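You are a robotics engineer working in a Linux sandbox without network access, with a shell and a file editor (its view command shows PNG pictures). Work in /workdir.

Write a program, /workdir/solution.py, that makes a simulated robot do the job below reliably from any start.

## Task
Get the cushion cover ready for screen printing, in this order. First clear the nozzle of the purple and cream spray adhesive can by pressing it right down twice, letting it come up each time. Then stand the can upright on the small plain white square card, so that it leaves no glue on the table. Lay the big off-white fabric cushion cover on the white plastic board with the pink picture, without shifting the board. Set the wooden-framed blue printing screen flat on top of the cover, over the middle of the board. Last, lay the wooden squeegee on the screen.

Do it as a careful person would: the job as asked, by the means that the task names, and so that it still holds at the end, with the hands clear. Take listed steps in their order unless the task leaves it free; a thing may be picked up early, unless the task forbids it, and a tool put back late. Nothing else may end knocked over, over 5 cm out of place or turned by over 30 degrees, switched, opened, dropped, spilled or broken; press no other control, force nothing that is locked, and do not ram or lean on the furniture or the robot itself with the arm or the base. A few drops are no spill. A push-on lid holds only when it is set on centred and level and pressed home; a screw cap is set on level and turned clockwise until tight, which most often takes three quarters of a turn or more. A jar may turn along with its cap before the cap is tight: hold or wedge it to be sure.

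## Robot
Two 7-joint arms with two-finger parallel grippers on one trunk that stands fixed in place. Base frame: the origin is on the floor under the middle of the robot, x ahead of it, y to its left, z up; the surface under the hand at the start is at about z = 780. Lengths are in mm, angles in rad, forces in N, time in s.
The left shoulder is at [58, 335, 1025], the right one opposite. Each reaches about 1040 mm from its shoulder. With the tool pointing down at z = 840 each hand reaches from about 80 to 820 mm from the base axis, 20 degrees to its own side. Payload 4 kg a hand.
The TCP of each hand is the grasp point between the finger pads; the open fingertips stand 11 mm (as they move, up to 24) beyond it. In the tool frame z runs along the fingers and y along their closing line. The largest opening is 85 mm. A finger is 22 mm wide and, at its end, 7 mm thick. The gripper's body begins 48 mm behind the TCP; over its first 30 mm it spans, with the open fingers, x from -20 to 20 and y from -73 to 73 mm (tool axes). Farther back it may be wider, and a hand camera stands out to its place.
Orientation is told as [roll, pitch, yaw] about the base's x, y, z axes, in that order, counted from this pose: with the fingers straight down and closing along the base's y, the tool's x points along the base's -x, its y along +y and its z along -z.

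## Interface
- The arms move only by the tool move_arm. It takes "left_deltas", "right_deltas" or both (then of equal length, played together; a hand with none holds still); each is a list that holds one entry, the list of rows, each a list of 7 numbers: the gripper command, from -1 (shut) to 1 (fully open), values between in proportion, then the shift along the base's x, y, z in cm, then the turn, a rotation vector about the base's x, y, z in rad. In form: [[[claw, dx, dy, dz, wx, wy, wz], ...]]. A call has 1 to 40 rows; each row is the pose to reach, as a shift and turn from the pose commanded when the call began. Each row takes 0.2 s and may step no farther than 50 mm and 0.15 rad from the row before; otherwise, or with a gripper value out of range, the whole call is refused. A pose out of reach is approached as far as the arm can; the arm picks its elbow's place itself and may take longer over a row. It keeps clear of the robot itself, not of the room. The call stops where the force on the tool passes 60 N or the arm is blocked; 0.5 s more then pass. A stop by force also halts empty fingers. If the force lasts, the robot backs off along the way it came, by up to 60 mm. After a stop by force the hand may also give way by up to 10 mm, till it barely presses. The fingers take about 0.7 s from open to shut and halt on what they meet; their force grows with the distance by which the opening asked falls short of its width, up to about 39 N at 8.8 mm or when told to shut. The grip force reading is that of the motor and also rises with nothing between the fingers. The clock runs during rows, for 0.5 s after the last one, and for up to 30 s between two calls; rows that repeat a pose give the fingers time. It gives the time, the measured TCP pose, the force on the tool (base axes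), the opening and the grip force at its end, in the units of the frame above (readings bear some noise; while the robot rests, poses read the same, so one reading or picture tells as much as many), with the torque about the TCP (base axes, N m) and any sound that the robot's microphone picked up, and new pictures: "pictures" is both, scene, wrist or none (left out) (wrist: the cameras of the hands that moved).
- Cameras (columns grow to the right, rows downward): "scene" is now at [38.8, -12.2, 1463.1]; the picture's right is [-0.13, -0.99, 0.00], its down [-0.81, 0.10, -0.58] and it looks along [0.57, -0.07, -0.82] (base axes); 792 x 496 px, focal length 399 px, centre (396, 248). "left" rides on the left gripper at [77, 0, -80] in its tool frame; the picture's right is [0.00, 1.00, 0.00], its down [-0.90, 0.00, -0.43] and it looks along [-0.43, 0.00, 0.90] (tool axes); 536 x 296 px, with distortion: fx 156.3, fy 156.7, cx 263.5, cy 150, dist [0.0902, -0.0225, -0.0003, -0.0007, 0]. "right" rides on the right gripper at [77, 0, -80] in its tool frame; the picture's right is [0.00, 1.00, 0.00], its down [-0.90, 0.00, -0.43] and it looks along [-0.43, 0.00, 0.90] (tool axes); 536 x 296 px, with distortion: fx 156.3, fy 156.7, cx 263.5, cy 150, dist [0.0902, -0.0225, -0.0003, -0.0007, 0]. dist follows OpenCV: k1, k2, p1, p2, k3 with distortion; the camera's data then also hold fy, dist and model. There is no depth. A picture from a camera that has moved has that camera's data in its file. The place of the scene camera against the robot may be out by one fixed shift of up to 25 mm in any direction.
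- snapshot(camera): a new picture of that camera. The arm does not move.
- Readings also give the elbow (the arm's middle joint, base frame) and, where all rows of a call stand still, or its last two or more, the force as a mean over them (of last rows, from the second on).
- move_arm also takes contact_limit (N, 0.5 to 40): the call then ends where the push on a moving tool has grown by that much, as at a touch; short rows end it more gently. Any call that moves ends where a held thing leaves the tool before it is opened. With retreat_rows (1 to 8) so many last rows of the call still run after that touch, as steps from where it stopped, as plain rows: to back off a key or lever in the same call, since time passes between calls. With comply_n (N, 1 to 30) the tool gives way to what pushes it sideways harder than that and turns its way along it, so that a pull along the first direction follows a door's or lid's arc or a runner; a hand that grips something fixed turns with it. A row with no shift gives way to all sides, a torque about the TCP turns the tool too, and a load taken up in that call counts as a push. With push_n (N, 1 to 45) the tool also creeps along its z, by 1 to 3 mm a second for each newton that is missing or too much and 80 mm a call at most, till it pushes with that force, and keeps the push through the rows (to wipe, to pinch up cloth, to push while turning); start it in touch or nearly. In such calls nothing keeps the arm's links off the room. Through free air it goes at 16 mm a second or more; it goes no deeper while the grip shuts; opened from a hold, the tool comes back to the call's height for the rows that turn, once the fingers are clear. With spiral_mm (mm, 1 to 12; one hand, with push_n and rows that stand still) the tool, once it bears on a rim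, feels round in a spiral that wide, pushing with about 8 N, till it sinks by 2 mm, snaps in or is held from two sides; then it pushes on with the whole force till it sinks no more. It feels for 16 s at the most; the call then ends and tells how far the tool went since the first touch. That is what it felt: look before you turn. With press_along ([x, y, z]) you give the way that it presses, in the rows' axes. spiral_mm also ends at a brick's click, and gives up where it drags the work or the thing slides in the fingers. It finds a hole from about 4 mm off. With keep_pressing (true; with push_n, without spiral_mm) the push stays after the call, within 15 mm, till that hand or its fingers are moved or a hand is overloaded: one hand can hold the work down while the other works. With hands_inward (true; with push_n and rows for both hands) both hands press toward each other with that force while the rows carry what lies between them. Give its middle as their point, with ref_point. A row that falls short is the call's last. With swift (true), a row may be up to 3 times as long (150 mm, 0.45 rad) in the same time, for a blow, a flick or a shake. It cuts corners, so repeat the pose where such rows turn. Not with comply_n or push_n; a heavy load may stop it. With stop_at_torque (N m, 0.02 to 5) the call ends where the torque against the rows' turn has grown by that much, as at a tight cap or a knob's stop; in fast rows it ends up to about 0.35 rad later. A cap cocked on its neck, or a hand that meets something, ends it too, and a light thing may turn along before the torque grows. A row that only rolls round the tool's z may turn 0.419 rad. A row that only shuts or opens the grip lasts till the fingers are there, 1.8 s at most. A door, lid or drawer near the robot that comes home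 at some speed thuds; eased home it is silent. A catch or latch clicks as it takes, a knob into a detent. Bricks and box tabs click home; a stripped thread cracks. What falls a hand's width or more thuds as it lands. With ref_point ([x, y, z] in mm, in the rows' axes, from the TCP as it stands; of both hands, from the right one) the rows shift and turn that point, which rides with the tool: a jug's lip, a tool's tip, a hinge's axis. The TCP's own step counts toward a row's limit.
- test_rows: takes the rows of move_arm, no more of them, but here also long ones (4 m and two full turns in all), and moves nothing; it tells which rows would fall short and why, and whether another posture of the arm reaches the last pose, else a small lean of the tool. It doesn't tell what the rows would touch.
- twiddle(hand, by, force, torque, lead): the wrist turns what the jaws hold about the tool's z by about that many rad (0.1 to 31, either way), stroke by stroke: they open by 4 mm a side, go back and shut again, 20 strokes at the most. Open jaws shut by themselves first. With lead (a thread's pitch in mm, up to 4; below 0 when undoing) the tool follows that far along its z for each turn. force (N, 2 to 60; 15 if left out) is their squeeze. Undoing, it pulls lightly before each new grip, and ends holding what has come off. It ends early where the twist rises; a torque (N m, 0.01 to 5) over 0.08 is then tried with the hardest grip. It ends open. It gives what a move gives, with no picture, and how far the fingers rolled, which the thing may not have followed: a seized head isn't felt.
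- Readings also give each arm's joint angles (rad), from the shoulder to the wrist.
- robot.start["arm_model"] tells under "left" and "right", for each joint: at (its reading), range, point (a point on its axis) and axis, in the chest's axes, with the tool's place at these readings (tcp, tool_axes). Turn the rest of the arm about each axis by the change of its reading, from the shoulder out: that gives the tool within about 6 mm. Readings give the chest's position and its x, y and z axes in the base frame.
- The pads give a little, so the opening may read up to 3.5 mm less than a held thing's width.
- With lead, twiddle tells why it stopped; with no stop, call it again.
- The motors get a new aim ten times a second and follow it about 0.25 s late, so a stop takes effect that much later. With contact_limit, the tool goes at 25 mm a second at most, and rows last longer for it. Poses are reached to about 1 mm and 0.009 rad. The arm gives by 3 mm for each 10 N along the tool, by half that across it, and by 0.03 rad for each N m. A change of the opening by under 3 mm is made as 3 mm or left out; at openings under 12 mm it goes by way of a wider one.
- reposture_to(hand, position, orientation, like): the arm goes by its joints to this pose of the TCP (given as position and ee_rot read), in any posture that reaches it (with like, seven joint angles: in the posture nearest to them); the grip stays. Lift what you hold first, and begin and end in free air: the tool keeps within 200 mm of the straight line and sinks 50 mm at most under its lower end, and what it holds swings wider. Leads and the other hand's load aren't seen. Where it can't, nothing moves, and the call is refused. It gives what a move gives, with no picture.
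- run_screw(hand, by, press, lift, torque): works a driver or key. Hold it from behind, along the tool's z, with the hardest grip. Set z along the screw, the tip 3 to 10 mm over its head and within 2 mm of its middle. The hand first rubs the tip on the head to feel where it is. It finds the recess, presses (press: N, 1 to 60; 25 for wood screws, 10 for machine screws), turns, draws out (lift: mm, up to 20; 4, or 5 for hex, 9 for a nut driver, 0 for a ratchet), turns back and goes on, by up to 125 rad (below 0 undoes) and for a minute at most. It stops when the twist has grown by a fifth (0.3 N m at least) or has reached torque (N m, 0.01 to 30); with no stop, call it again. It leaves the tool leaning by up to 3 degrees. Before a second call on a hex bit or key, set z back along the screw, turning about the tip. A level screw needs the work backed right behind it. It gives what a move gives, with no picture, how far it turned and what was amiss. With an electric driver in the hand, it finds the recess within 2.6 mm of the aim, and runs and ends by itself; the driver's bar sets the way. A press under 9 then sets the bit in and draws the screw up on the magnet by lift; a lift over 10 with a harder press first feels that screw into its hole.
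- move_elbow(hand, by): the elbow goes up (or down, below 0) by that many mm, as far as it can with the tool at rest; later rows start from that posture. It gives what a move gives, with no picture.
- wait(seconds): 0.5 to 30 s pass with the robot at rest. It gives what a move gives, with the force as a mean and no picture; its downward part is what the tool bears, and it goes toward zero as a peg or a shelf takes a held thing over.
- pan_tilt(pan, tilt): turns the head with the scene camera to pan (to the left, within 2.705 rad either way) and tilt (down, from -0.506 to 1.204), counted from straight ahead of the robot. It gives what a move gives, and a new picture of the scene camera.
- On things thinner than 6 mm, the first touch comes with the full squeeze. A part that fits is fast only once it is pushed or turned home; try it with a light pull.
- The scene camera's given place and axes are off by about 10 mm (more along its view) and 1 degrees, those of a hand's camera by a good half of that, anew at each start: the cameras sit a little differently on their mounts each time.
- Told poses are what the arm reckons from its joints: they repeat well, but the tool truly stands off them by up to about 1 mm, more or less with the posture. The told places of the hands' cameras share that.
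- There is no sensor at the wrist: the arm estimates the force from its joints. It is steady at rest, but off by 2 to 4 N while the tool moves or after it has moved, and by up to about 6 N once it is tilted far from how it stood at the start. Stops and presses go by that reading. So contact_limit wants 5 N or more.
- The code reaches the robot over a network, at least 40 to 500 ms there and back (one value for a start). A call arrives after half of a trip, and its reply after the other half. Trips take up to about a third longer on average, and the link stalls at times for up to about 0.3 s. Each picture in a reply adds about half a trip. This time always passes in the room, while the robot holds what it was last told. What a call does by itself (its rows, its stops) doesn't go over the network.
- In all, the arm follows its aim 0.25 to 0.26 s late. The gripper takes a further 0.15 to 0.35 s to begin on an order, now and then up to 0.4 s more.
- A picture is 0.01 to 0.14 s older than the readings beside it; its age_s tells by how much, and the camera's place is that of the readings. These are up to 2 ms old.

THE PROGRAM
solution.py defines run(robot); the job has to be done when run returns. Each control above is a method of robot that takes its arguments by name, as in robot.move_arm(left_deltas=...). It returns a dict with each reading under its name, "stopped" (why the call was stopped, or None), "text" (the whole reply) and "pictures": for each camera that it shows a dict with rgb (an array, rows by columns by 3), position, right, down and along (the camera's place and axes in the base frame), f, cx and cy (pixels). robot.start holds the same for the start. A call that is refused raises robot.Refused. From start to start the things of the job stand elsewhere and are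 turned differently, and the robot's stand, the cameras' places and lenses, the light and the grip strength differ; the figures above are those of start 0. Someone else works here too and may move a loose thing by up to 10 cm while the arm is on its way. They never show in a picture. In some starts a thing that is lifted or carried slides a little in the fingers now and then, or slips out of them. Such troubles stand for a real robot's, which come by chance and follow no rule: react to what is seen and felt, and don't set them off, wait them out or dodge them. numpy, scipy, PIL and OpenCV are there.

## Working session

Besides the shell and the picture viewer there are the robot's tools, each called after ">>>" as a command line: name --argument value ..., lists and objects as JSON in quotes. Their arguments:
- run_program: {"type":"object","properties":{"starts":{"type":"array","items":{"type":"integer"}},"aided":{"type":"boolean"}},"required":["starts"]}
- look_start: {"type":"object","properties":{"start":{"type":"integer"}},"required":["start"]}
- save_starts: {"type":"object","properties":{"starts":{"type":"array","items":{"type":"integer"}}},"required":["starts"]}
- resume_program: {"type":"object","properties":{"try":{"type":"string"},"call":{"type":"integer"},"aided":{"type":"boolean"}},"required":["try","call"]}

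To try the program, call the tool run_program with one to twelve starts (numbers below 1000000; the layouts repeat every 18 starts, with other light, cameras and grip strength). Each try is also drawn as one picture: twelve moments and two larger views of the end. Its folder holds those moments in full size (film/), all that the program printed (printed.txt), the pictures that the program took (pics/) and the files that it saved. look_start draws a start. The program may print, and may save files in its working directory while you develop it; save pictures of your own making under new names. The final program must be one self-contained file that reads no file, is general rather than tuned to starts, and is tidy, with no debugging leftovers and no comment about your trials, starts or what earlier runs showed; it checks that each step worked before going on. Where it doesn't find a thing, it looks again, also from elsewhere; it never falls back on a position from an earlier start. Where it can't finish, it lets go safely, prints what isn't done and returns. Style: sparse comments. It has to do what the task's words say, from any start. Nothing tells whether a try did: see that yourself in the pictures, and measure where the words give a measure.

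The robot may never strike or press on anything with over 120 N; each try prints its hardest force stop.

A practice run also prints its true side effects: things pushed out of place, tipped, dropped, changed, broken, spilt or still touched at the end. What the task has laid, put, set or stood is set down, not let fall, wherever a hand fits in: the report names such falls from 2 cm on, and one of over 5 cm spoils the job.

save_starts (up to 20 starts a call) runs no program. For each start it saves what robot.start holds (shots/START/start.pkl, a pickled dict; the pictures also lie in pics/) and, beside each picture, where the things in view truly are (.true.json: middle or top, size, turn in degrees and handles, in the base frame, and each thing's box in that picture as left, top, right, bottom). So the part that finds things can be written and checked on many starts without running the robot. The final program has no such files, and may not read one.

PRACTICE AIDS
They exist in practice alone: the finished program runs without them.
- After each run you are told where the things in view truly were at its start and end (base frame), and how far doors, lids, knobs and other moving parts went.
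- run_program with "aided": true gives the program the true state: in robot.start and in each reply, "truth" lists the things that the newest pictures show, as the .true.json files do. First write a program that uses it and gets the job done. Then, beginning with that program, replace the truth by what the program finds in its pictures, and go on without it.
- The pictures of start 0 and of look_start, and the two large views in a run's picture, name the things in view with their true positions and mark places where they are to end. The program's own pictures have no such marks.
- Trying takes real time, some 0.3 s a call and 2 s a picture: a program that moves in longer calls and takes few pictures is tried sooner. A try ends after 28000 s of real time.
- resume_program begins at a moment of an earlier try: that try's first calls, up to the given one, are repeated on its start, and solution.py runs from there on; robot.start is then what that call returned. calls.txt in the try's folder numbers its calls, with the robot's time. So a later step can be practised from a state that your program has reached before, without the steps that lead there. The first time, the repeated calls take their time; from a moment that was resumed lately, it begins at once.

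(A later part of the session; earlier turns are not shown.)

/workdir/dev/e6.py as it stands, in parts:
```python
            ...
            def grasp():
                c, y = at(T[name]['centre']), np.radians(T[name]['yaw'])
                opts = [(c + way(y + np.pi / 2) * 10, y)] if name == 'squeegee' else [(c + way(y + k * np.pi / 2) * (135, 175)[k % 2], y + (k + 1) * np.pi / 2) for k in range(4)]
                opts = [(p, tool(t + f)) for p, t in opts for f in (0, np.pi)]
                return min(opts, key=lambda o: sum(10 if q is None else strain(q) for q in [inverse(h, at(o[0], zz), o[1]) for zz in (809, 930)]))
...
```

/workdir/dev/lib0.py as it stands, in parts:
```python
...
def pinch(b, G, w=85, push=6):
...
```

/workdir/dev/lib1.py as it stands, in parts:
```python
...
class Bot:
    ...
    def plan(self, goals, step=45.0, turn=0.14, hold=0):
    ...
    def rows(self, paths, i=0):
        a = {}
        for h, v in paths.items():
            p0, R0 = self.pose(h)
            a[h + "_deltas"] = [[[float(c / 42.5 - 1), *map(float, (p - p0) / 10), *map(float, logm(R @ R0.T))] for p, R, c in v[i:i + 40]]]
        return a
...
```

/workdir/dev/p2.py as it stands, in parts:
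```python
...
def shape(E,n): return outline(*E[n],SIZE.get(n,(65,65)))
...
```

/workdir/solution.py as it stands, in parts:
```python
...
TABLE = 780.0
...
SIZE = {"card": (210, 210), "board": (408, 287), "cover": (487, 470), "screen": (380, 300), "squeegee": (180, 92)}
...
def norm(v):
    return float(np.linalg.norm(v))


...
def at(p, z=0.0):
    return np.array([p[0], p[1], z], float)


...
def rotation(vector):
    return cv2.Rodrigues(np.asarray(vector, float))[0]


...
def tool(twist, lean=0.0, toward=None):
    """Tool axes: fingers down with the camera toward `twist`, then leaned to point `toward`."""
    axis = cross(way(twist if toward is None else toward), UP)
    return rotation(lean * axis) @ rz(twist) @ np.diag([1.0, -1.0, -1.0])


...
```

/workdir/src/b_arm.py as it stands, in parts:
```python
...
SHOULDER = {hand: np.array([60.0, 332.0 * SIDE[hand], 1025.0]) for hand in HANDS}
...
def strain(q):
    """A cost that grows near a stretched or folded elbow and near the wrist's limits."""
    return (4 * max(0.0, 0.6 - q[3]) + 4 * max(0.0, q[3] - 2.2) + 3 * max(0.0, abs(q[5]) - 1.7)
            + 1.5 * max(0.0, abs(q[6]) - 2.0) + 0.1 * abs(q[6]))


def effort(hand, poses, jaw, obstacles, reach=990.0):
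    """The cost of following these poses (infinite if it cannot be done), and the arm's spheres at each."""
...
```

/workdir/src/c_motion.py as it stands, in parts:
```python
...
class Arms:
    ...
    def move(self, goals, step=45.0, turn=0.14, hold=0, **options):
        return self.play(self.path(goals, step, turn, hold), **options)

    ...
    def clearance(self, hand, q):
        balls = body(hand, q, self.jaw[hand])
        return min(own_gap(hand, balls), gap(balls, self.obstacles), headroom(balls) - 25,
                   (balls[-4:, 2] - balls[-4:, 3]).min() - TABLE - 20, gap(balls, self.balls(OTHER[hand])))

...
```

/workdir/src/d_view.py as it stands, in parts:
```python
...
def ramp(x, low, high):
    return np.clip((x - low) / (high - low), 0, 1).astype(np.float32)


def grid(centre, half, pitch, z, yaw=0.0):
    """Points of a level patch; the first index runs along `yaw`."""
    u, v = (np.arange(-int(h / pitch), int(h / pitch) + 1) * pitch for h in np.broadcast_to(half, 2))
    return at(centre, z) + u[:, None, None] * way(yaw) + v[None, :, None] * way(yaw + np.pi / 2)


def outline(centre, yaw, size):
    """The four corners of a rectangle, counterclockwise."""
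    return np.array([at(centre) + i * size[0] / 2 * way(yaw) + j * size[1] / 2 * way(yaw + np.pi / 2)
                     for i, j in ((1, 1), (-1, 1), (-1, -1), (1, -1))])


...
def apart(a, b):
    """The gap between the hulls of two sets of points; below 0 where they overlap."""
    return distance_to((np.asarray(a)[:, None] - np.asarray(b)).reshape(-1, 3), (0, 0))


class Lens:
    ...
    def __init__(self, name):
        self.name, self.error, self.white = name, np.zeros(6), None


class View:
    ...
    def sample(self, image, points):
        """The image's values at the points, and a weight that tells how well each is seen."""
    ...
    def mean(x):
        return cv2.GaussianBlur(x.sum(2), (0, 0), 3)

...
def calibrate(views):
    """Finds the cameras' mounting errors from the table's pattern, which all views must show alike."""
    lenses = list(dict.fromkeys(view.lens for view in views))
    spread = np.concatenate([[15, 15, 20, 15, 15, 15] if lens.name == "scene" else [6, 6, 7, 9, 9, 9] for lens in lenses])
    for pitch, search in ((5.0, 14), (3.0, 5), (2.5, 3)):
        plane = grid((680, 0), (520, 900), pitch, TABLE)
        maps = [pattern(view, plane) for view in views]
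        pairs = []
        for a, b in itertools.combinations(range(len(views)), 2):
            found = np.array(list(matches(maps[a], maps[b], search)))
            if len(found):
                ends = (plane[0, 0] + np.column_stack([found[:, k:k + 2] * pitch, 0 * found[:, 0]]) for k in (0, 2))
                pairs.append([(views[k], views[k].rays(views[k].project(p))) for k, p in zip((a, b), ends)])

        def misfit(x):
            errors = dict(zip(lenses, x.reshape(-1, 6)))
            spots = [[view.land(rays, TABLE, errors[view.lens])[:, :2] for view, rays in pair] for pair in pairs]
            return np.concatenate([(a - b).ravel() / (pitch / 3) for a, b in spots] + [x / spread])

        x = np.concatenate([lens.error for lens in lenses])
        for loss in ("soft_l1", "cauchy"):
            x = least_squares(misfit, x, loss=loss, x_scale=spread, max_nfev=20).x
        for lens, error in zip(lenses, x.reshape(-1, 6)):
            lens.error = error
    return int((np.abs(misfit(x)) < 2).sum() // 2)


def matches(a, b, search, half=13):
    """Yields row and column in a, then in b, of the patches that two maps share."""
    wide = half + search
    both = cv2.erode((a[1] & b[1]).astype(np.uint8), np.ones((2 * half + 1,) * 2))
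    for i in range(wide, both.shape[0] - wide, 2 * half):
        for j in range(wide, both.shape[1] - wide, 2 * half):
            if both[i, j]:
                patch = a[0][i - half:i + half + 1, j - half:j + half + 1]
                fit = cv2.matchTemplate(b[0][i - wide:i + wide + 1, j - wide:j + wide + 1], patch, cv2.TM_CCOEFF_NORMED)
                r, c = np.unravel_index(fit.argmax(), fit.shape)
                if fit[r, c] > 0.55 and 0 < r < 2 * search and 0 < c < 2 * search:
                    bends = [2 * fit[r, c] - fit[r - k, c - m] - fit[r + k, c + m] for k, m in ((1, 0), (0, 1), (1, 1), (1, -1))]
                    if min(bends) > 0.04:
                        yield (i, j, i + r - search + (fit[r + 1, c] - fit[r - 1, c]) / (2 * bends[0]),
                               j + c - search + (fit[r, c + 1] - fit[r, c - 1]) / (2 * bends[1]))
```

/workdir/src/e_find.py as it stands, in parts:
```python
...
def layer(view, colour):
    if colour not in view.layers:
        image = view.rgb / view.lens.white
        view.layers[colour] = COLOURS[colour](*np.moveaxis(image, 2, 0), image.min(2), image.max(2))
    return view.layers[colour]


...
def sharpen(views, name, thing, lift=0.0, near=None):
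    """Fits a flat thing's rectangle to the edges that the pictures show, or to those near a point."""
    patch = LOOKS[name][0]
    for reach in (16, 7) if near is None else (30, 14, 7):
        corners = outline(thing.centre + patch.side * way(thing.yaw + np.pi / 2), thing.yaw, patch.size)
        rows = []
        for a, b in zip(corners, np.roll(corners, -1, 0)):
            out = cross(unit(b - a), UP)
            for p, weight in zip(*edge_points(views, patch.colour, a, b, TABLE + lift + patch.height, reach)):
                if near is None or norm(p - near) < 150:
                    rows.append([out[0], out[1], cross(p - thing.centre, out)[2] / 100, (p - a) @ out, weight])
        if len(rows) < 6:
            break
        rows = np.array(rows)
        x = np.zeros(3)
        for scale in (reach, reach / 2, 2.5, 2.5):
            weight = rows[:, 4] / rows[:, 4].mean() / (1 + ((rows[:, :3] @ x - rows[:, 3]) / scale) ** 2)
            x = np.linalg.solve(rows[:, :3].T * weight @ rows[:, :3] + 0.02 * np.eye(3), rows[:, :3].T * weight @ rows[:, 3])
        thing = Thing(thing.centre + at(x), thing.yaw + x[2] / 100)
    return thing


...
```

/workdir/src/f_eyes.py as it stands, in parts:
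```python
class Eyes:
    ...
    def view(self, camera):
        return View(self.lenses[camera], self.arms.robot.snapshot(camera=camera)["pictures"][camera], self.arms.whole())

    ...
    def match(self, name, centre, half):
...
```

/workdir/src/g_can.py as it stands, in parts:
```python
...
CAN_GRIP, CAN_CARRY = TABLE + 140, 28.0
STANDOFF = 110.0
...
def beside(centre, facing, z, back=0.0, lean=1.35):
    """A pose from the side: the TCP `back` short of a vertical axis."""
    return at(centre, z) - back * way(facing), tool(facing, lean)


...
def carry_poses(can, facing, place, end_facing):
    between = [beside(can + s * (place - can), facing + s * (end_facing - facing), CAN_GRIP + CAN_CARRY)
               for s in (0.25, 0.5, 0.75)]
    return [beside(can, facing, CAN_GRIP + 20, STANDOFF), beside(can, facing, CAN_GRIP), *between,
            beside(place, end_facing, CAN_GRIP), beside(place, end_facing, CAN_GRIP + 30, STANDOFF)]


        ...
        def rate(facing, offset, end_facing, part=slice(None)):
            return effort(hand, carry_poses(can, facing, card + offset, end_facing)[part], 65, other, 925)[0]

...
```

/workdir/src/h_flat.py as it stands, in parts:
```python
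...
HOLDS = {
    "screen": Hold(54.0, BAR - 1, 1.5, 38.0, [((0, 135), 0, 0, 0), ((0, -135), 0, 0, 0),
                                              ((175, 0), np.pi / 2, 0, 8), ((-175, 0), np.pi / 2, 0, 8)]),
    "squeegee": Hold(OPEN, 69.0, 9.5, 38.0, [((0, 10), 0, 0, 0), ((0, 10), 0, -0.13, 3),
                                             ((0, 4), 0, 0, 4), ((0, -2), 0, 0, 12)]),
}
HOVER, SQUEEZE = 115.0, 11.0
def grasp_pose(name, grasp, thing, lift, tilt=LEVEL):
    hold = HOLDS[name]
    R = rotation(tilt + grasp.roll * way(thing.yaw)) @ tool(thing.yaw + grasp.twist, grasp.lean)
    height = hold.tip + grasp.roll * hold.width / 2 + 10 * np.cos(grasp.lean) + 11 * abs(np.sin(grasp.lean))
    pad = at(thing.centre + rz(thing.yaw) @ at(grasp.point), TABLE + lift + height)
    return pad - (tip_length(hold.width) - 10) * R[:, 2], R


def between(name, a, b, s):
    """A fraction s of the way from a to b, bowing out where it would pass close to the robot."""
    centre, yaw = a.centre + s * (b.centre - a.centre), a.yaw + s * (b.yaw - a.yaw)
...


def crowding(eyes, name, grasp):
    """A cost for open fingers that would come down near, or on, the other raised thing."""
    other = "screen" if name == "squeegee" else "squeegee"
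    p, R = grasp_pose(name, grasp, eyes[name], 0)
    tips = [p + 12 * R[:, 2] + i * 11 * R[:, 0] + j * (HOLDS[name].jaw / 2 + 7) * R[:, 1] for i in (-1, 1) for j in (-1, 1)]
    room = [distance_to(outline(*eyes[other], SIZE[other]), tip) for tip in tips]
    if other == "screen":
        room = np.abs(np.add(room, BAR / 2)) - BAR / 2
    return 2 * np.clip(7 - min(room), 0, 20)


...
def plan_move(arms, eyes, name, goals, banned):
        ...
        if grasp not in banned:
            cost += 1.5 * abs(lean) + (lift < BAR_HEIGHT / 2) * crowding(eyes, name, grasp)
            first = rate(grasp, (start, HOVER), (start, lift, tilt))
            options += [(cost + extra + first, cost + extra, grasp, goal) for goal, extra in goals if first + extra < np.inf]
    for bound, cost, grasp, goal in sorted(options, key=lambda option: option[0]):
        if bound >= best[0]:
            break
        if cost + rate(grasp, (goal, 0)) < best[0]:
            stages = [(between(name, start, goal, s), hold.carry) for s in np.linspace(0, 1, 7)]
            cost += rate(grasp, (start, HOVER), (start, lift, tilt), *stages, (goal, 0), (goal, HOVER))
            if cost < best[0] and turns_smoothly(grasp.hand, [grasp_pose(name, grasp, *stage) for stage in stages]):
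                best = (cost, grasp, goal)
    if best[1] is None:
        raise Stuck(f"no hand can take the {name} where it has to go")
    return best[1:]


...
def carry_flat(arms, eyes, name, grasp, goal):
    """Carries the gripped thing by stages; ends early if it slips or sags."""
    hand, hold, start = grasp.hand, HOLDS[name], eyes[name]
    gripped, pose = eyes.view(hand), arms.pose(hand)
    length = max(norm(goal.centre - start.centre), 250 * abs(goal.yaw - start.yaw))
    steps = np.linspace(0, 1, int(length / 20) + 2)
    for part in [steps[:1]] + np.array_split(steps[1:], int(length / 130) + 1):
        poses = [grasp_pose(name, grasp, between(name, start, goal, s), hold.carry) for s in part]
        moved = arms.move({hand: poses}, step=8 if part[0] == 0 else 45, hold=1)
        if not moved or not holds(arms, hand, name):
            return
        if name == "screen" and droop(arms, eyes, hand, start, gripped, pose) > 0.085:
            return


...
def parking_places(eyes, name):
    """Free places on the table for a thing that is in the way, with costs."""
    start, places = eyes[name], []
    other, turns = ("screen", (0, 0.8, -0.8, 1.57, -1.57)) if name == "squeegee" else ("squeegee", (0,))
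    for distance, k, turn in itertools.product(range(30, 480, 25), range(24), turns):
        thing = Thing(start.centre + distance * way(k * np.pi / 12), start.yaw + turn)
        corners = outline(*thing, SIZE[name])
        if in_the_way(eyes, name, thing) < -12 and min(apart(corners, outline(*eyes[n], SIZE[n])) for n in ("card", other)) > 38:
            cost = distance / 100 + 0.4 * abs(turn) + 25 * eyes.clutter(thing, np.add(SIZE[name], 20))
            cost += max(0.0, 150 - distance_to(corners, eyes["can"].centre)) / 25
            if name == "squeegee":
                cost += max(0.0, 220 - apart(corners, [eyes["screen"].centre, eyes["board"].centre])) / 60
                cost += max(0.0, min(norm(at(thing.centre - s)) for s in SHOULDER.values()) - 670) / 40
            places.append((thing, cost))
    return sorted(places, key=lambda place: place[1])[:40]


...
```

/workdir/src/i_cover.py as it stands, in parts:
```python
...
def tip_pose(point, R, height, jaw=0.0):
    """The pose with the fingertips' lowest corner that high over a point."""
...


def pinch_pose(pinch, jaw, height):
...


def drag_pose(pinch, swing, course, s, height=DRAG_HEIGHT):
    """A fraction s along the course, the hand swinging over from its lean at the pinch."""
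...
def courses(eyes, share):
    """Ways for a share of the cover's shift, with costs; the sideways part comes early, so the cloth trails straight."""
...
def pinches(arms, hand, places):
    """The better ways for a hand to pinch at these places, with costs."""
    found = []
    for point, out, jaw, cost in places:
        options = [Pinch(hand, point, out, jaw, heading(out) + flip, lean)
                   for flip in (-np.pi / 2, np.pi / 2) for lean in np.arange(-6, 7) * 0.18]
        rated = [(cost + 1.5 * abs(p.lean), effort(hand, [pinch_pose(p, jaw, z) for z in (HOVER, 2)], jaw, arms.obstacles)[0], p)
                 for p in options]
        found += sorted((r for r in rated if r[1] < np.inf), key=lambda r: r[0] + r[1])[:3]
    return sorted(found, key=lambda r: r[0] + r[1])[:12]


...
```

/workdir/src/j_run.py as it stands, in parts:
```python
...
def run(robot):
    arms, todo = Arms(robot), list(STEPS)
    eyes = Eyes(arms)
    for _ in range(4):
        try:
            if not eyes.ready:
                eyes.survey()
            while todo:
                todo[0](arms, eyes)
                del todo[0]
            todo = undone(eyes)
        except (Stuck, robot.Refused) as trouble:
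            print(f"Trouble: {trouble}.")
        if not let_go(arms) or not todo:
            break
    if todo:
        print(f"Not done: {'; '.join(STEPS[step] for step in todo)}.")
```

>>> run_program --starts '[414,415,416,431,417,422]' --aided true

```text
start 414: the program ran to its end; ended at 184 s after 128 calls; force stops 0; side effects: cover is still touched; picture: runs/027_start414/film.png
truly, at the start (base frame, mm): spray nozzle middle [784.0, 55.0, 1009.0], slid to -0.0 (shut 0.0, open 3.0); spray adhesive can middle [784.0, 55.0, 888.0], turned -113.0 degrees; test card middle [983.0, -60.0, 781.0], turned 106.0 degrees; calico cushion cover middle [483.0, -464.0, 781.0], its own corners [[726.0, -703.0, 782.0], [727.0, -233.0, 781.0], [240.0, -233.0, 782.0], [239.0, -700.0, 782.0]], 100% lying open; plastic board middle [446.0, -48.0, 781.0], turned -101.0 degrees; printing screen middle [399.0, 346.0, 791.0], turned -1.0 degrees; squeegee middle [690.0, 244.0, 791.0], turned 90.0 degrees
truly, at the end (base frame, mm): spray adhesive can middle [944.0, -56.0, 890.0], turned -125.0 degrees; test card middle [983.0, -60.0, 781.0], turned 106.0 degrees; calico cushion cover middle [461.0, -79.0, 848.0], its own corners [[705.0, -274.0, 782.0], [664.0, 13.0, 1006.0], [252.0, 15.0, 1004.0], [218.0, -277.0, 782.0]], 72% lying open; plastic board middle [446.0, -48.0, 781.0], turned -101.0 degrees; printing screen middle [396.0, 476.0, 791.0], turned -1.0 degrees; squeegee middle [693.0, 347.0, 791.0], turned 90.0 degrees
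truly, parts that move: spray nozzle slides from 0 (shut) to 3 (open) mm: -0 at the start, -0 to 3 on the way, -0 at the end
before pinch scene [446.0, -48.0, 781.0] -101.0
after pinch scene [446.0, -48.0, 781.0] -101.0
drawn 1.00 scene [446.0, -48.0, 781.0] -101.0
peeled scene [446.0, -48.0, 781.0] -101.0

start 415: the program ran to its end; ended at 189 s after 115 calls; force stops 0; side effects: cover is still touched; picture: runs/027_start415/film.png
truly, at the start (base frame, mm): spray nozzle middle [777.0, -10.0, 1009.0], slid to -0.0 (shut 0.0, open 3.0); spray adhesive can middle [777.0, -10.0, 888.0], turned 164.0 degrees; test card middle [970.0, -135.0, 781.0], turned 21.0 degrees; calico cushion cover middle [433.0, -364.0, 781.0], its own corners [[676.0, -603.0, 782.0], [677.0, -133.0, 781.0], [191.0, -133.0, 782.0], [189.0, -600.0, 782.0]], 100% lying open; plastic board middle [395.0, 49.0, 781.0], turned -97.0 degrees; printing screen middle [466.0, 659.0, 791.0], turned 83.0 degrees; squeegee middle [640.0, 344.0, 791.0], turned 90.0 degrees
truly, at the end (base frame, mm): spray adhesive can middle [958.0, -125.0, 890.0], turned 149.0 degrees; test card middle [970.0, -135.0, 781.0], turned 21.0 degrees; calico cushion cover middle [398.0, 13.0, 852.0], its own corners [[639.0, -185.0, 783.0], [610.0, 124.0, 1010.0], [191.0, 108.0, 1020.0], [152.0, -177.0, 785.0]], 72% lying open; plastic board middle [395.0, 49.0, 781.0], turned -97.0 degrees; printing screen middle [466.0, 659.0, 791.0], turned 83.0 degrees; squeegee middle [735.0, 436.0, 791.0], turned 90.0 degrees
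truly, parts that move: spray nozzle slides from 0 (shut) to 3 (open) mm: -0 at the start, -0 to 3 on the way, -0 at the end
before pinch scene [395.0, 49.0, 781.0] -97.0
after pinch scene [395.0, 49.0, 781.0] -97.0
drawn 1.00 scene [395.0, 49.0, 781.0] -97.0
peeled scene [395.0, 49.0, 781.0] -97.0

start 416: the program ran to its end; ended at 221 s after 149 calls; force stops 0; side effects: cover is still touched; picture: runs/027_start416/film.png
truly, at the start (base frame, mm): spray nozzle middle [733.0, -6.0, 1009.0], slid to -0.0 (shut 0.0, open 3.0); spray adhesive can middle [733.0, -6.0, 888.0], turned 80.0 degrees; test card middle [887.0, -199.0, 781.0], turned -4.0 degrees; calico cushion cover middle [433.0, -364.0, 781.0], its own corners [[676.0, -603.0, 782.0], [677.0, -133.0, 781.0], [191.0, -133.0, 782.0], [189.0, -600.0, 782.0]], 100% lying open; plastic board middle [346.0, 60.0, 781.0], turned 94.0 degrees; printing screen middle [400.0, 500.0, 791.0], turned -171.0 degrees; squeegee middle [640.0, 344.0, 791.0], turned 90.0 degrees; masking tape roll middle [444.0, -679.0, 803.0], turned 110.0 degrees
truly, at the end (base frame, mm): spray adhesive can middle [888.0, -197.0, 890.0], turned 63.0 degrees; test card middle [887.0, -199.0, 781.0], turned -4.0 degrees; calico cushion cover middle [362.0, 23.0, 857.0], its own corners [[603.0, -173.0, 781.0], [574.0, 114.0, 1012.0], [154.0, 116.0, 1024.0], [126.0, -161.0, 751.0]], 70% lying open; plastic board middle [346.0, 60.0, 781.0], turned 94.0 degrees; printing screen middle [371.0, 604.0, 791.0], turned -171.0 degrees; squeegee middle [721.0, 365.0, 791.0], turned 136.0 degrees
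truly, parts that move: spray nozzle slides from 0 (shut) to 3 (open) mm: -0 at the start, -0 to 3 on the way, -0 at the end
before pinch scene [346.0, 60.0, 781.0] 94.0
after pinch scene [346.0, 60.0, 781.0] 94.0
drawn 1.00 scene [346.0, 60.0, 781.0] 94.0
peeled scene [346.0, 60.0, 781.0] 94.0

start 431: the program ran to its end; ended at 186 s after 137 calls; force stops 0; side effects: cover is still touched; picture: runs/027_start431/film.png
truly, at the start (base frame, mm): spray nozzle middle [830.0, -15.0, 1009.0], slid to -0.0 (shut 0.0, open 3.0); spray adhesive can middle [830.0, -15.0, 888.0], turned 173.0 degrees; test card middle [966.0, -178.0, 781.0], turned 4.0 degrees; calico cushion cover middle [433.0, -364.0, 781.0], its own corners [[676.0, -603.0, 782.0], [677.0, -133.0, 781.0], [191.0, -133.0, 782.0], [189.0, -600.0, 782.0]], 100% lying open; plastic board middle [404.0, 57.0, 781.0], turned -84.0 degrees; printing screen middle [297.0, 498.0, 791.0], turned 5.0 degrees; squeegee middle [640.0, 344.0, 791.0], turned 90.0 degrees
truly, at the end (base frame, mm): spray adhesive can middle [966.0, -175.0, 890.0], turned 159.0 degrees; test card middle [966.0, -178.0, 781.0], turned 4.0 degrees; calico cushion cover middle [408.0, 21.0, 851.0], its own corners [[651.0, -176.0, 783.0], [621.0, 130.0, 1007.0], [202.0, 114.0, 1023.0], [164.0, -171.0, 783.0]], 73% lying open; plastic board middle [404.0, 57.0, 781.0], turned -84.0 degrees; printing screen middle [336.0, 567.0, 791.0], turned 4.0 degrees; squeegee middle [708.0, 459.0, 791.0], turned 91.0 degrees
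truly, parts that move: spray nozzle slides from 0 (shut) to 3 (open) mm: -0 at the start, -0 to 3 on the way, -0 at the end
before pinch scene [404.0, 57.0, 781.0] -84.0
after pinch scene [404.0, 57.0, 781.0] -84.0
drawn 1.00 scene [404.0, 57.0, 781.0] -84.0
peeled scene [404.0, 57.0, 781.0] -84.0

start 417: the program ran to its end; ended at 243 s after 185 calls; force stops 0; side effects: cover is still touched; picture: runs/027_start417/film.png
truly, at the start (base frame, mm): spray nozzle middle [750.0, 95.0, 1009.0], slid to -0.0 (shut 0.0, open 3.0); spray adhesive can middle [750.0, 95.0, 888.0], turned -80.0 degrees; test card middle [993.0, -157.0, 781.0], turned -12.0 degrees; calico cushion cover middle [433.0, -514.0, 781.0], its own corners [[676.0, -753.0, 782.0], [677.0, -283.0, 781.0], [190.0, -283.0, 782.0], [189.0, -750.0, 782.0]], 100% lying open; plastic board middle [353.0, -7.0, 781.0], turned 149.0 degrees; printing screen middle [374.0, 494.0, 791.0], turned -171.0 degrees; squeegee middle [640.0, 194.0, 791.0], turned 90.0 degrees
truly, at the end (base frame, mm): spray adhesive can middle [971.0, -171.0, 890.0], turned -103.0 degrees; test card middle [993.0, -157.0, 781.0], turned -12.0 degrees; calico cushion cover middle [361.0, -47.0, 850.0], its own corners [[604.0, -234.0, 782.0], [573.0, 21.0, 1006.0], [153.0, 16.0, 1034.0], [125.0, -228.0, 753.0]], 63% lying open; plastic board middle [353.0, -7.0, 781.0], turned 149.0 degrees; printing screen middle [370.0, 498.0, 791.0], turned -173.0 degrees; squeegee middle [735.0, 287.0, 791.0], turned 90.0 degrees
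truly, parts that move: spray nozzle slides from 0 (shut) to 3 (open) mm: -0 at the start, -0 to 3 on the way, -0 at the end
before pinch scene [353.0, -7.0, 781.0] 149.0
after pinch scene [353.0, -7.0, 781.0] 149.0
drawn 1.00 scene [353.0, -7.0, 781.0] 149.0
peeled scene [353.0, -7.0, 781.0] 149.0

start 422: the program ran to its end; ended at 194 s after 116 calls; force stops 0; side effects: cover is still touched; picture: runs/027_start422/film.png
truly, at the start (base frame, mm): spray nozzle middle [751.0, 1.0, 1009.0], slid to -0.0 (shut 0.0, open 3.0); spray adhesive can middle [751.0, 1.0, 888.0], turned 90.0 degrees; test card middle [850.0, -409.0, 781.0], turned -12.0 degrees; calico cushion cover middle [433.0, -414.0, 781.0], its own corners [[676.0, -653.0, 782.0], [677.0, -183.0, 781.0], [190.0, -183.0, 782.0], [189.0, -650.0, 782.0]], 100% lying open; plastic board middle [481.0, 14.0, 781.0], turned 91.0 degrees; printing screen middle [371.0, 547.0, 791.0], turned -84.0 degrees; squeegee middle [640.0, 294.0, 791.0], turned 90.0 degrees
truly, at the end (base frame, mm): spray adhesive can middle [851.0, -406.0, 890.0], turned 58.0 degrees; test card middle [850.0, -409.0, 781.0], turned -12.0 degrees; calico cushion cover middle [477.0, -27.0, 860.0], its own corners [[721.0, -216.0, 781.0], [685.0, 65.0, 1023.0], [264.0, 69.0, 1020.0], [234.0, -213.0, 783.0]], 66% lying open; plastic board middle [481.0, 14.0, 781.0], turned 91.0 degrees; printing screen middle [371.0, 547.0, 791.0], turned -84.0 degrees; squeegee middle [676.0, 422.0, 791.0], turned 90.0 degrees
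truly, parts that move: spray nozzle slides from 0 (shut) to 3 (open) mm: -0 at the start, -0 to 3 on the way, -0 at the end
before pinch scene [481.0, 14.0, 781.0] 91.0
after pinch scene [481.0, 14.0, 781.0] 91.0
drawn 1.00 scene [481.0, 14.0, 781.0] 91.0
peeled scene [481.0, 14.0, 781.0] 91.0
```

```bash
cd /workdir && cp -r src /tmp/src_before_tidy && awk 'length > 120 {print FILENAME":"FNR": "$0}' src/*.py; python - <<'EOF'
import ast,glob,re,collections
s=''.join(open(f).read() for f in sorted(glob.glob('/workdir/src/[a-j]_*.py')))
t=ast.parse(s)
names=collections.Counter(re.findall(r'[A-Za-z_]\w*',s))
defs=[n.name for n in ast.walk(t) if isinstance(n,(ast.FunctionDef,ast.ClassDef))]+[n.id for n in ast.walk(t) if isinstance(n,ast.Name) and isinstance(n.ctx,ast.Store)]+[n.attr for n in ast.walk(t) if isinstance(n,ast.Attribute) and isinstance(n.ctx,ast.Store)]
print('once:',[d for d in set(defs) if names[d]<2])
for f in ast.walk(t):
    if isinstance(f,ast.FunctionDef):
        st={n.id for n in ast.walk(f) if isinstance(n,ast.Name) and isinstance(n.ctx,ast.Store)}|{a.arg for a in f.args.args}
        ld={n.id for n in ast.walk(f) if isinstance(n,ast.Name) and isinstance(n.ctx,ast.Load)}
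        u=st-ld-{'_','self'}
        if u: print(f.name,u)
top={n.name for n in t.body if isinstance(n,(ast.FunctionDef,ast.ClassDef))}
for f in ast.walk(t):
    if isinstance(f,ast.FunctionDef):
        st={n.id for n in ast.walk(f) if isinstance(n,ast.Name) and isinstance(n.ctx,ast.Store)}|{a.arg for a in f.args.args}
        if st&top: print('shadow',f.name,st&top)
EOF
```

```text
src/b_arm.py:106:         worst = max(worst, strain(q) + whirl + max(0.0, 45 - room) / 20 + max(0.0, norm(at(p - SHOULDER[hand])) - reach) / 10)
src/b_arm.py:136:     return a[0] + s * (b[0] - a[0]), rotation(swing_a + s * (swing_b - swing_a)) @ tool(twist_a + s * (twist_b - twist_a))
src/c_motion.py:136:             least = min(self.clearance(hand, a + s * (b - a)) for a, b in zip(qs, qs[1:]) for s in np.linspace(0, 1, 14))
src/d_view.py:42:         self.K = np.array([[picture["f"], 0, picture["cx"]], [0, picture.get("fy", picture["f"]), picture["cy"]], [0, 0, 1]])
src/d_view.py:126:     spread = np.concatenate([[15, 15, 20, 15, 15, 15] if lens.name == "scene" else [6, 6, 7, 9, 9, 9] for lens in lenses])
src/d_view.py:161:                     bends = [2 * fit[r, c] - fit[r - k, c - m] - fit[r + k, c + m] for k, m in ((1, 0), (0, 1), (1, 1), (1, -1))]
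src/e_find.py:14:     "purple": lambda r, g, b, low, high: ramp((np.minimum(r, b) - g) / (high + 0.05), 0.0, 0.14) * ramp(high, 0.7, 0.55),
src/e_find.py:54:         seen.append(view.sample(layer(view, colour), points + bulge * toward / (np.linalg.norm(toward, axis=-1, keepdims=True) + 1)))
src/e_find.py:115:         value, weight = (x.reshape(count, 5, -1) for x in view.sample(layer(view, colour), stations[:, None] + offsets[:, None] * out))
src/e_find.py:118:         near = np.clip(fall - 0.7 * fall.max(1, keepdims=True), 0, None) * (np.abs(np.arange(fall.shape[1]) - fall.argmax(1)[:, None]) < 6)
src/e_find.py:144:             x = np.linalg.solve(rows[:, :3].T * weight @ rows[:, :3] + 0.02 * np.eye(3), rows[:, :3].T * weight @ rows[:, 3])
src/f_eyes.py:129:         cells = np.rint((grid(thing.centre, np.divide(size, 2), 15, TABLE, thing.yaw) - self.plane[0, 0])[..., :2] / 5).astype(int)
src/h_flat.py:38:     tips = [p + 12 * R[:, 2] + i * 11 * R[:, 0] + j * (HOLDS[name].jaw / 2 + 7) * R[:, 1] for i in (-1, 1) for j in (-1, 1)]
src/h_flat.py:66:         return effort(grasp.hand, [grasp_pose(name, grasp, *stage) for stage in stages], hold.jaw, obstacles[grasp.hand], 930)[0]
src/h_flat.py:75:             options += [(cost + extra + first, cost + extra, grasp, goal) for goal, extra in goals if first + extra < np.inf]
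src/h_flat.py:136:         stages = [(start, lift, tilt)] + [(between(name, start, goal, s), hold.carry) for s in np.linspace(0, 1, 7)] + [(goal, 0)]
src/h_flat.py:175:         if in_the_way(eyes, name, thing) < -12 and min(apart(corners, outline(*eyes[n], SIZE[n])) for n in ("card", other)) > 38:
src/i_cover.py:42:     """How far beyond the cloth's edge the outer finger comes down; it costs to slide on the board, more to hit its edge."""
src/i_cover.py:84:     """Ways for a share of the cover's shift, with costs; the sideways part comes early, so the cloth trails straight."""
src/i_cover.py:102:         rated = [(cost + 1.5 * abs(p.lean), effort(hand, [pinch_pose(p, jaw, z) for z in (HOVER, 2)], jaw, arms.obstacles)[0], p)
src/i_cover.py:113:         ends = [(1.5 * norm(swing) + effort(pinch.hand, [drag_pose(pinch, swing, course, 1, 8)], 30, arms.obstacles)[0], k)
src/i_cover.py:131:     ways = [(course, cost + extra) for share, extra in ((1, 0), (0.65, 25), (0.35, 50)) for course, cost in courses(eyes, share)]
src/i_cover.py:184:     arms.move({hand: [(None, None, 30.0)] * 3 + [tip_pose(brush[hand], axes[hand], z, 20) for z in (14, 80)] for hand in plan}, step=25)
src/i_cover.py:194:         hover = {pinch.hand: pinch_pose(pinch, pinch.jaw, HOVER) for pinch, _ in sorted(plan.values(), key=lambda p: -p[0].point[0])}
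src/j_run.py:4: STEPS = {clear_nozzle: "clear the nozzle", stand_can: "stand the can on the card", lay_cover: "lay the cover on the board",
once: ['__getitem__', '__setitem__', 'run']
shadow calibrate {'search'}
shadow matches {'search'}
shadow carry_poses {'between'}
```

```bash
cd /workdir && python - <<'EOF'
def sub(p, *pairs):
    p='src/'+p; s=open(p).read()
    for a,b in pairs:
        assert s.count(a)==1,(p,a,s.count(a))
        s=s.replace(a,b)
    open(p,'w').write(s)

sub('b_arm.py',
('''        worst = max(worst, strain(q) + whirl + max(0.0, 45 - room) / 20 + max(0.0, norm(at(p - SHOULDER[hand])) - reach) / 10)
''','''        stretch = max(0.0, norm(at(p - SHOULDER[hand])) - reach) / 10
        worst = max(worst, strain(q) + whirl + max(0.0, 45 - room) / 20 + stretch)
'''),
('''    return a[0] + s * (b[0] - a[0]), rotation(swing_a + s * (swing_b - swing_a)) @ tool(twist_a + s * (twist_b - twist_a))
''','''    R = rotation(swing_a + s * (swing_b - swing_a)) @ tool(twist_a + s * (twist_b - twist_a))
    return a[0] + s * (b[0] - a[0]), R
'''))
sub('c_motion.py',
('''            least = min(self.clearance(hand, a + s * (b - a)) for a, b in zip(qs, qs[1:]) for s in np.linspace(0, 1, 14))
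''','''            least = min(self.clearance(hand, q) for a, b in zip(qs, qs[1:]) for q in np.linspace(a, b, 14))
'''))
sub('d_view.py',
('''        self.K = np.array([[picture["f"], 0, picture["cx"]], [0, picture.get("fy", picture["f"]), picture["cy"]], [0, 0, 1]])
''','''        fx, fy = picture["f"], picture.get("fy", picture["f"])
        self.K = np.array([[fx, 0, picture["cx"]], [0, fy, picture["cy"]], [0, 0, 1]])
'''),
('''        self.name, self.error, self.white = name, np.zeros(6), None
''','''        self.name, self.error, self.white = name, np.zeros(6), None
        self.spread = [15, 15, 20, 15, 15, 15] if name == "scene" else [6, 6, 7, 9, 9, 9]
'''),
('''    spread = np.concatenate([[15, 15, 20, 15, 15, 15] if lens.name == "scene" else [6, 6, 7, 9, 9, 9] for lens in lenses])
    for pitch, search in''','''    spread = np.concatenate([lens.spread for lens in lenses])
    for pitch, reach in'''),
('matches(maps[a], maps[b], search)','matches(maps[a], maps[b], reach)'),
('''    """Finds the cameras' mounting errors from the table's pattern, which all views must show alike."""''',
 '''    """Finds the cameras' mounting errors from the table's pattern; tells how many patches then agree."""'''))
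s=open('src/d_view.py').read()
s=s[:s.index('def matches(')]+'''def matches(a, b, reach, half=13):
    """Yields row and column in a, then in b, of the patches that two maps share."""
    wide = half + reach
    both = cv2.erode((a[1] & b[1]).astype(np.uint8), np.ones((2 * half + 1,) * 2))
    for i, j in itertools.product(*(range(wide, size - wide, 2 * half) for size in both.shape)):
        if not both[i, j]:
            continue
        patch = a[0][i - half:i + half + 1, j - half:j + half + 1]
        fit = cv2.matchTemplate(b[0][i - wide:i + wide + 1, j - wide:j + wide + 1], patch, cv2.TM_CCOEFF_NORMED)
        r, c = np.unravel_index(fit.argmax(), fit.shape)
        if fit[r, c] > 0.55 and 0 < r < 2 * reach and 0 < c < 2 * reach:
            bends = [2 * fit[r, c] - fit[r - k, c - m] - fit[r + k, c + m]
                     for k, m in ((1, 0), (0, 1), (1, 1), (1, -1))]
            if min(bends) > 0.04:
                yield (i, j, i + r - reach + (fit[r + 1, c] - fit[r - 1, c]) / (2 * bends[0]),
                       j + c - reach + (fit[r, c + 1] - fit[r, c - 1]) / (2 * bends[1]))
'''
open('src/d_view.py','w').write(s)
sub('e_find.py',
('''    "purple": lambda r, g, b, low, high: ramp((np.minimum(r, b) - g) / (high + 0.05), 0.0, 0.14) * ramp(high, 0.7, 0.55),
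''','''    "purple": lambda r, g, b, low, high: ramp((np.minimum(r, b) - g) / (high + 0.05), 0, 0.14) * ramp(high, 0.7, 0.55),
'''),
('''        seen.append(view.sample(layer(view, colour), points + bulge * toward / (np.linalg.norm(toward, axis=-1, keepdims=True) + 1)))
''','''        toward /= np.linalg.norm(toward, axis=-1, keepdims=True) + 1
        seen.append(view.sample(layer(view, colour), points + bulge * toward))
'''),
('''        value, weight = (x.reshape(count, 5, -1) for x in view.sample(layer(view, colour), stations[:, None] + offsets[:, None] * out))
''','''        samples = view.sample(layer(view, colour), stations[:, None] + offsets[:, None] * out)
        value, weight = (x.reshape(count, 5, -1) for x in samples)
'''),
('''        near = np.clip(fall - 0.7 * fall.max(1, keepdims=True), 0, None) * (np.abs(np.arange(fall.shape[1]) - fall.argmax(1)[:, None]) < 6)
''','''        near = np.clip(fall - 0.7 * fall.max(1, keepdims=True), 0, None)
        near *= np.abs(np.arange(fall.shape[1]) - fall.argmax(1)[:, None]) < 6
'''),
('''        rows = np.array(rows)
        x = np.zeros(3)
        for scale in (reach, reach / 2, 2.5, 2.5):
            weight = rows[:, 4] / rows[:, 4].mean() / (1 + ((rows[:, :3] @ x - rows[:, 3]) / scale) ** 2)
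            x = np.linalg.solve(rows[:, :3].T * weight @ rows[:, :3] + 0.02 * np.eye(3), rows[:, :3].T * weight @ rows[:, 3])
''','''        rows, x = np.array(rows), np.zeros(3)
        A, offset, trust = rows[:, :3], rows[:, 3], rows[:, 4] / rows[:, 4].mean()
        for scale in (reach, reach / 2, 2.5, 2.5):
            weighted = A.T * trust / (1 + ((A @ x - offset) / scale) ** 2)
            x = np.linalg.solve(weighted @ A + 0.02 * np.eye(3), weighted @ offset)
'''))
sub('f_eyes.py',
('''        cells = np.rint((grid(thing.centre, np.divide(size, 2), 15, TABLE, thing.yaw) - self.plane[0, 0])[..., :2] / 5).astype(int)
''','''        points = grid(thing.centre, np.divide(size, 2), 15, TABLE, thing.yaw)
        cells = np.rint((points - self.plane[0, 0])[..., :2] / 5).astype(int)
'''))
sub('g_can.py',
('''    between = [beside(can + s * (place - can), facing + s * (end_facing - facing), CAN_GRIP + CAN_CARRY)
               for s in (0.25, 0.5, 0.75)]
    return [beside(can, facing, CAN_GRIP + 20, STANDOFF), beside(can, facing, CAN_GRIP), *between,''',
'''    carried = [beside(can + s * (place - can), facing + s * (end_facing - facing), CAN_GRIP + CAN_CARRY)
               for s in (0.25, 0.5, 0.75)]
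    return [beside(can, facing, CAN_GRIP + 20, STANDOFF), beside(can, facing, CAN_GRIP), *carried,'''))
sub('h_flat.py',
('''    tips = [p + 12 * R[:, 2] + i * 11 * R[:, 0] + j * (HOLDS[name].jaw / 2 + 7) * R[:, 1] for i in (-1, 1) for j in (-1, 1)]
''','''    tips = [p + R @ (i * 11, j * (HOLDS[name].jaw / 2 + 7), 12) for i in (-1, 1) for j in (-1, 1)]
'''),
('''def crowding(eyes, name, grasp):''','''def carried(name, start, goal, shares=np.linspace(0, 1, 7)):
    """Stages (thing, lift) on the way from start to goal."""
    return [(between(name, start, goal, s), HOLDS[name].carry) for s in shares]


def crowding(eyes, name, grasp):'''),
('''        return effort(grasp.hand, [grasp_pose(name, grasp, *stage) for stage in stages], hold.jaw, obstacles[grasp.hand], 930)[0]
''','''        poses = [grasp_pose(name, grasp, *stage) for stage in stages]
        return effort(grasp.hand, poses, hold.jaw, obstacles[grasp.hand], 930)[0]
'''),
('''            options += [(cost + extra + first, cost + extra, grasp, goal) for goal, extra in goals if first + extra < np.inf]
''','''            options += [(cost + extra + first, cost + extra, grasp, goal)
                        for goal, extra in goals if first + extra < np.inf]
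'''),
('''            stages = [(between(name, start, goal, s), hold.carry) for s in np.linspace(0, 1, 7)]
''','''            stages = carried(name, start, goal)
'''),
('''        stages = [(start, lift, tilt)] + [(between(name, start, goal, s), hold.carry) for s in np.linspace(0, 1, 7)] + [(goal, 0)]
''','''        stages = [(start, lift, tilt), *carried(name, start, goal), (goal, 0)]
'''),
('''    hand, hold, start = grasp.hand, HOLDS[name], eyes[name]
''','''    hand, start = grasp.hand, eyes[name]
'''),
('''        poses = [grasp_pose(name, grasp, between(name, start, goal, s), hold.carry) for s in part]
''','''        poses = [grasp_pose(name, grasp, *stage) for stage in carried(name, start, goal, part)]
'''),
('''    for distance, k, turn in itertools.product(range(30, 480, 25), range(24), turns):''',
'''    neighbours = [outline(*eyes[n], SIZE[n]) for n in ("card", other)]
    for distance, k, turn in itertools.product(range(30, 480, 25), range(24), turns):'''),
('''min(apart(corners, outline(*eyes[n], SIZE[n])) for n in ("card", other)) > 38:''','''min(apart(corners, n) for n in neighbours) > 38:'''))
sub('g_can.py', ('    carried = [beside(','    on_way = [beside('), ('               for s in (0.25, 0.5, 0.75)]','              for s in (0.25, 0.5, 0.75)]'), ('*carried,','*on_way,'))
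sub('i_cover.py',
('''"""How far beyond the cloth's edge the outer finger comes down; it costs to slide on the board, more to hit its edge."""''',
 '''"""How far beyond the cloth's edge the outer finger comes down, and a cost for meeting the board."""'''),
('''"""Ways for a share of the cover's shift, with costs; the sideways part comes early, so the cloth trails straight."""''',
 '''"""Ways for a share of the cover's shift, with costs; sideways comes early, so the cloth trails straight."""'''),
('''    found = []
    for point, out, jaw, cost in places:
''','''    def rate(pinch):
        return effort(hand, [pinch_pose(pinch, pinch.jaw, z) for z in (HOVER, 2)], pinch.jaw, arms.obstacles)[0]

    found = []
    for point, out, jaw, cost in places:
'''),
('''        rated = [(cost + 1.5 * abs(p.lean), effort(hand, [pinch_pose(p, jaw, z) for z in (HOVER, 2)], jaw, arms.obstacles)[0], p)
                 for p in options]
''','''        rated = [(cost + 1.5 * abs(pinch.lean), rate(pinch), pinch) for pinch in options]
'''),
('''        ends = [(1.5 * norm(swing) + effort(pinch.hand, [drag_pose(pinch, swing, course, 1, 8)], 30, arms.obstacles)[0], k)
                for k, swing in enumerate(swings)]
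        for end, k in sorted(ends)[:14]:
            if end < np.inf:
''','''        ends = [1.5 * norm(swing) + effort(pinch.hand, [drag_pose(pinch, swing, course, 1, 8)], 30, arms.obstacles)[0]
                for swing in swings]
        for k in np.argsort(ends, kind="stable")[:14]:
            if ends[k] < np.inf:
'''),
('''    ways = [(course, cost + extra) for share, extra in ((1, 0), (0.65, 25), (0.35, 50)) for course, cost in courses(eyes, share)]
''','''    ways = [(course, cost + extra) for share, extra in ((1, 0), (0.65, 25), (0.35, 50))
            for course, cost in courses(eyes, share)]
'''),
('''    arms.move({hand: [(None, None, 30.0)] * 3 + [tip_pose(brush[hand], axes[hand], z, 20) for z in (14, 80)] for hand in plan}, step=25)
''','''    arms.move({hand: [(None, None, 30.0)] * 3 + [tip_pose(brush[hand], axes[hand], z, 20) for z in (14, 80)]
               for hand in plan}, step=25)
'''),
('''        hover = {pinch.hand: pinch_pose(pinch, pinch.jaw, HOVER) for pinch, _ in sorted(plan.values(), key=lambda p: -p[0].point[0])}
''','''        far_first = sorted((pinch for pinch, _ in plan.values()), key=lambda pinch: -pinch.point[0])
        hover = {pinch.hand: pinch_pose(pinch, pinch.jaw, HOVER) for pinch in far_first}
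'''))
sub('j_run.py',
('''STEPS = {clear_nozzle: "clear the nozzle", stand_can: "stand the can on the card", lay_cover: "lay the cover on the board",
         set_screen: "set the screen on the cover", lay_squeegee: "lay the squeegee on the screen"}
''','''STEPS = {
    clear_nozzle: "clear the nozzle",
    stand_can: "stand the can on the card",
    lay_cover: "lay the cover on the board",
    set_screen: "set the screen on the cover",
    lay_squeegee: "lay the squeegee on the screen",
}
'''),
('''        except (Stuck, robot.Refused) as trouble:
            print(f"Trouble: {trouble}.")''','''        except Exception as trouble:  # whatever the cause, nothing may stay in the hands
            print(f"Trouble: {trouble}.")'''))
import glob
for f in sorted(glob.glob('src/[b-j]_*.py')):
    s=open(f).read()
    open(f,'w').write('\n\n'+s.lstrip('\n'))
EOF
awk 'length > 120 {print FILENAME":"FNR": "$0}' src/*.py; ./mk.sh src/[a-j]_*.py; python -m py_compile solution.py; wc solution.py; cat dev/p1.py | head -40; cat dev/env.py | head -60
```

```text
 1558  9508 72675 solution.py
exec(open('/workdir/dev/env.py').read())
import json
def truth(s):
    T={}
    for c in ('scene','left','right'):
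        for t in json.load(open(f'/workdir/shots/{s}/pics/000_{c}.true.json'))['things']: T.setdefault(t['name'].split()[-1],t)
    return T
def world(s):
    T=truth(s); A=Arms(Fake(pickle.load(open(f'/workdir/shots/{s}/start.pkl','rb')))); E=Eyes(A)
    for n in ('can',*SIZE): E.things[n]=Thing(at(T[n]['centre']),np.radians(T[n].get('yaw',0))+(np.pi/2 if n in('board','screen') else 0))
    x0=E['cover'].centre[0]-243-25 if s%18!=16 else 180
    E.bare=((E.plane[...,0]>x0)&(E.plane[...,0]<x0+950)).astype(float)
    A.obstacles=can_balls(E['can'].centre)
    return A,E
f=lambda v:'(%d,%d)'%(v[0],v[1])
def G(g): return f'{g.hand[0]}{g.point} t{g.twist:.1f} r{g.roll} l{g.lean:.1f}'
if __name__=='__main__':
  for s in map(int,sys.argv[1:]):
    A,E=world(s); o=[]; t=time.time()
    try:
        h,a=plan_press(E['can'].centre); o.append(f'press {h[0]} {a:.1f}')
        h,a,off,b=plan_stand(A,E); o.append(f'stand {h[0]} {a:.1f} {f(off)} {b:.1f}')
        E.things['can']=Thing(E['card'].centre+off,0); A.obstacles=can_balls(E['can'].centre)
        for n in ('screen','squeegee'):
            if in_the_way(E,n,E[n])>0:
                g,goal=plan_move(A,E,n,parking_places(E,n),set()); o.append(f'park {n[:3]} {G(g)} {f(goal.centre-E[n].centre)}'); E.things[n]=goal
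        t1=time.time()
        plan,course=plan_drag(A,E); t1=time.time()-t1
        for h,(p,sw) in plan.items(): o.append(f'{h[0]}:{f(p.point-E["cover"].centre)} o{np.degrees(heading(p.out)):.0f} j{p.jaw:.0f} t{np.degrees(wrap(p.twist)):.0f} l{p.lean:.1f}>{norm(sw):.1f}@{np.degrees(heading(cross(UP,sw))):.0f}')
        o.append(f'off {f(E["cover"].centre+course(1)-E["board"].centre)} {f(course(.25))} {t1:.0f}s')
        E.things['cover']=Thing(E['cover'].centre+course(1),0)
        g,goal=plan_move(A,E,'screen',turns_to(E['screen'],E['board'],E["board"].centre,8),set()); o.append(f'scr {G(g)} turn {np.degrees(goal.yaw-E["screen"].yaw):.0f} mis {np.degrees(wrap(goal.yaw-E["board"].yaw,np.pi)):.0f}'); E.things['screen']=goal
        g,goal=plan_move(A,E,'squeegee',turns_to(E['squeegee'],E['screen'],E['screen'].centre,0),set()); o.append(f'sq {G(g)} turn {np.degrees(goal.yaw-E["squeegee"].yaw):.0f}')
    except Stuck as e: o.append('STUCK '+str(e))
    print(s,f'{time.time()-t:.0f}s',' | '.join(o),flush=True)
import sys,glob,time
sys.path.insert(0,'/workdir/dev')
from data import *
for f in sorted(glob.glob('/workdir/src/[a-j]_*.py')): exec(compile(open(f).read(),f,'exec'))
np.set_printoptions(precision=1, suppress=True, linewidth=200)
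class Fake:
    def __init__(s,now): s.start=now
def robot_balls(now):
    A=Arms(Fake(now)); return np.vstack([A.balls(h) for h in HANDS]+[column(h) for h in HANDS])
def views_of(D,L,tags):
    return [View(L[d['cam']],d['pic'],robot_balls(d['now'])) for d in D if d['tag'] in tags]
def lenses(): return {c:Lens(c) for c in ('scene','left','right')}
import pickle
def setup(s):
    D=load(s); L=lenses(); E=pickle.load(open('/workdir/dev/cal.pkl','rb'))[s][0]
    for k in L: L[k].error=E[k]
    return D,L
def true_of(D,tag):
    T={}
    for d in D:
        if d['tag']==tag: T.update(d['truth'])
    return T
```

```bash
cd /workdir && cat dev/jumps2.py; python - <<'EOF'
import glob,re,numpy as np
for d in sorted(glob.glob('/workdir/runs/02[47]_start*')+glob.glob('/workdir/runs/01[456]_start*')):
    try: L=open(d+'/trace.txt').read().splitlines()
    except: continue
    last={}; gripped=False; out=[]
    touched=set()
    for l in L:
        if ' lower ' in l or 'pinch_up' in l: touched=set(last)
        m=re.match(r'(\d+) spot (\w+) -> \((-?\d+),(-?\d+),(-?\d+)\)',l)
        if m:
            n=m.group(2); p=np.array(list(map(int,m.groups()[2:])))
            if n in last and np.linalg.norm((p-last[n])[:2])>12 and n not in touched: out.append(f'{m.group(1)}s {n} {last[n]}->{p}')
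            last[n]=p; touched.discard(n)
    if out: print(d[-13:],out)
EOF
```

```text
import glob,re,collections,numpy as np
for f in sorted(glob.glob('runs/0*/trace.txt')):
    seen={}; held={}
    for l in open(f):
        if ' play ' in l:
            g=re.search(r'g(\d+)$',l.strip())
            if g and int(g.group(1))>10:
                for n in held: 
                    for m in re.finditer(r'[lr]\[\s*(-?\d+)\.\s+(-?\d+)\.',l):
                        if np.linalg.norm(np.array([int(m.group(1)),int(m.group(2))])-seen[n])<{'cover':330,'screen':190}.get(n,40): held[n]=True
        m=re.match(r'(\d+) spot (\w+) -> \((-?\d+),(-?\d+),(-?\d+)\)',l)
        if m:
            t,n,x,y,a=m.groups(); p=np.array([int(x),int(y)])
            if n in seen and not held[n] and np.linalg.norm(p-seen[n])>10: print('jump',f,t,n,seen[n],p)
            seen[n]=p; held[n]=False
/024_start425 ['242s squeegee [ 626  324 -269]->[ 626  339 -270]']
```

```bash
cd /workdir && python - <<'EOF'
import re
T={416:(733,-6),418:(797,188),424:(920,75),428:(938,134),429:(776,-62),420:(850,275),425:(790,160),431:(830,-15),427:(803,121),415:(777,-10),419:(874,157),421:(768,181)}
for s,t in T.items():
    v=re.findall(r'spot can -> \((-?\d+),(-?\d+)',open(f'runs/024_start{s}/trace.txt').read())[:4]
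    print(s,[(int(a)-t[0],int(b)-t[1]) for a,b in v])
EOF
```

```text
416 [(-1, 0), (-1, 0), (-1, 0), (-1, 0)]
418 [(1, 0), (1, -2), (1, 0), (1, -2)]
424 [(-1, 0), (-3, -1), (-2, -1), (-3, -1)]
428 [(0, 0), (-2, 0), (-2, -2), (-2, 0)]
429 [(0, 0), (0, 0), (0, 1), (0, 0)]
420 [(-2, 1), (-2, 0), (-2, 1), (-2, -1)]
425 [(0, 0), (0, -1), (0, 0), (0, -1)]
431 [(-1, -1), (0, -4), (-2, 1), (0, -4)]
427 [(-1, 1), (-1, -1), (-1, -1), (1, -1)]
415 [(-1, 1), (0, 0), (-1, 1), (-1, 0)]
419 [(0, 1), (-2, 0), (0, 0), (1, -1)]
421 [(-2, 0), (-2, 0), (-2, 1), (0, 1)]
```

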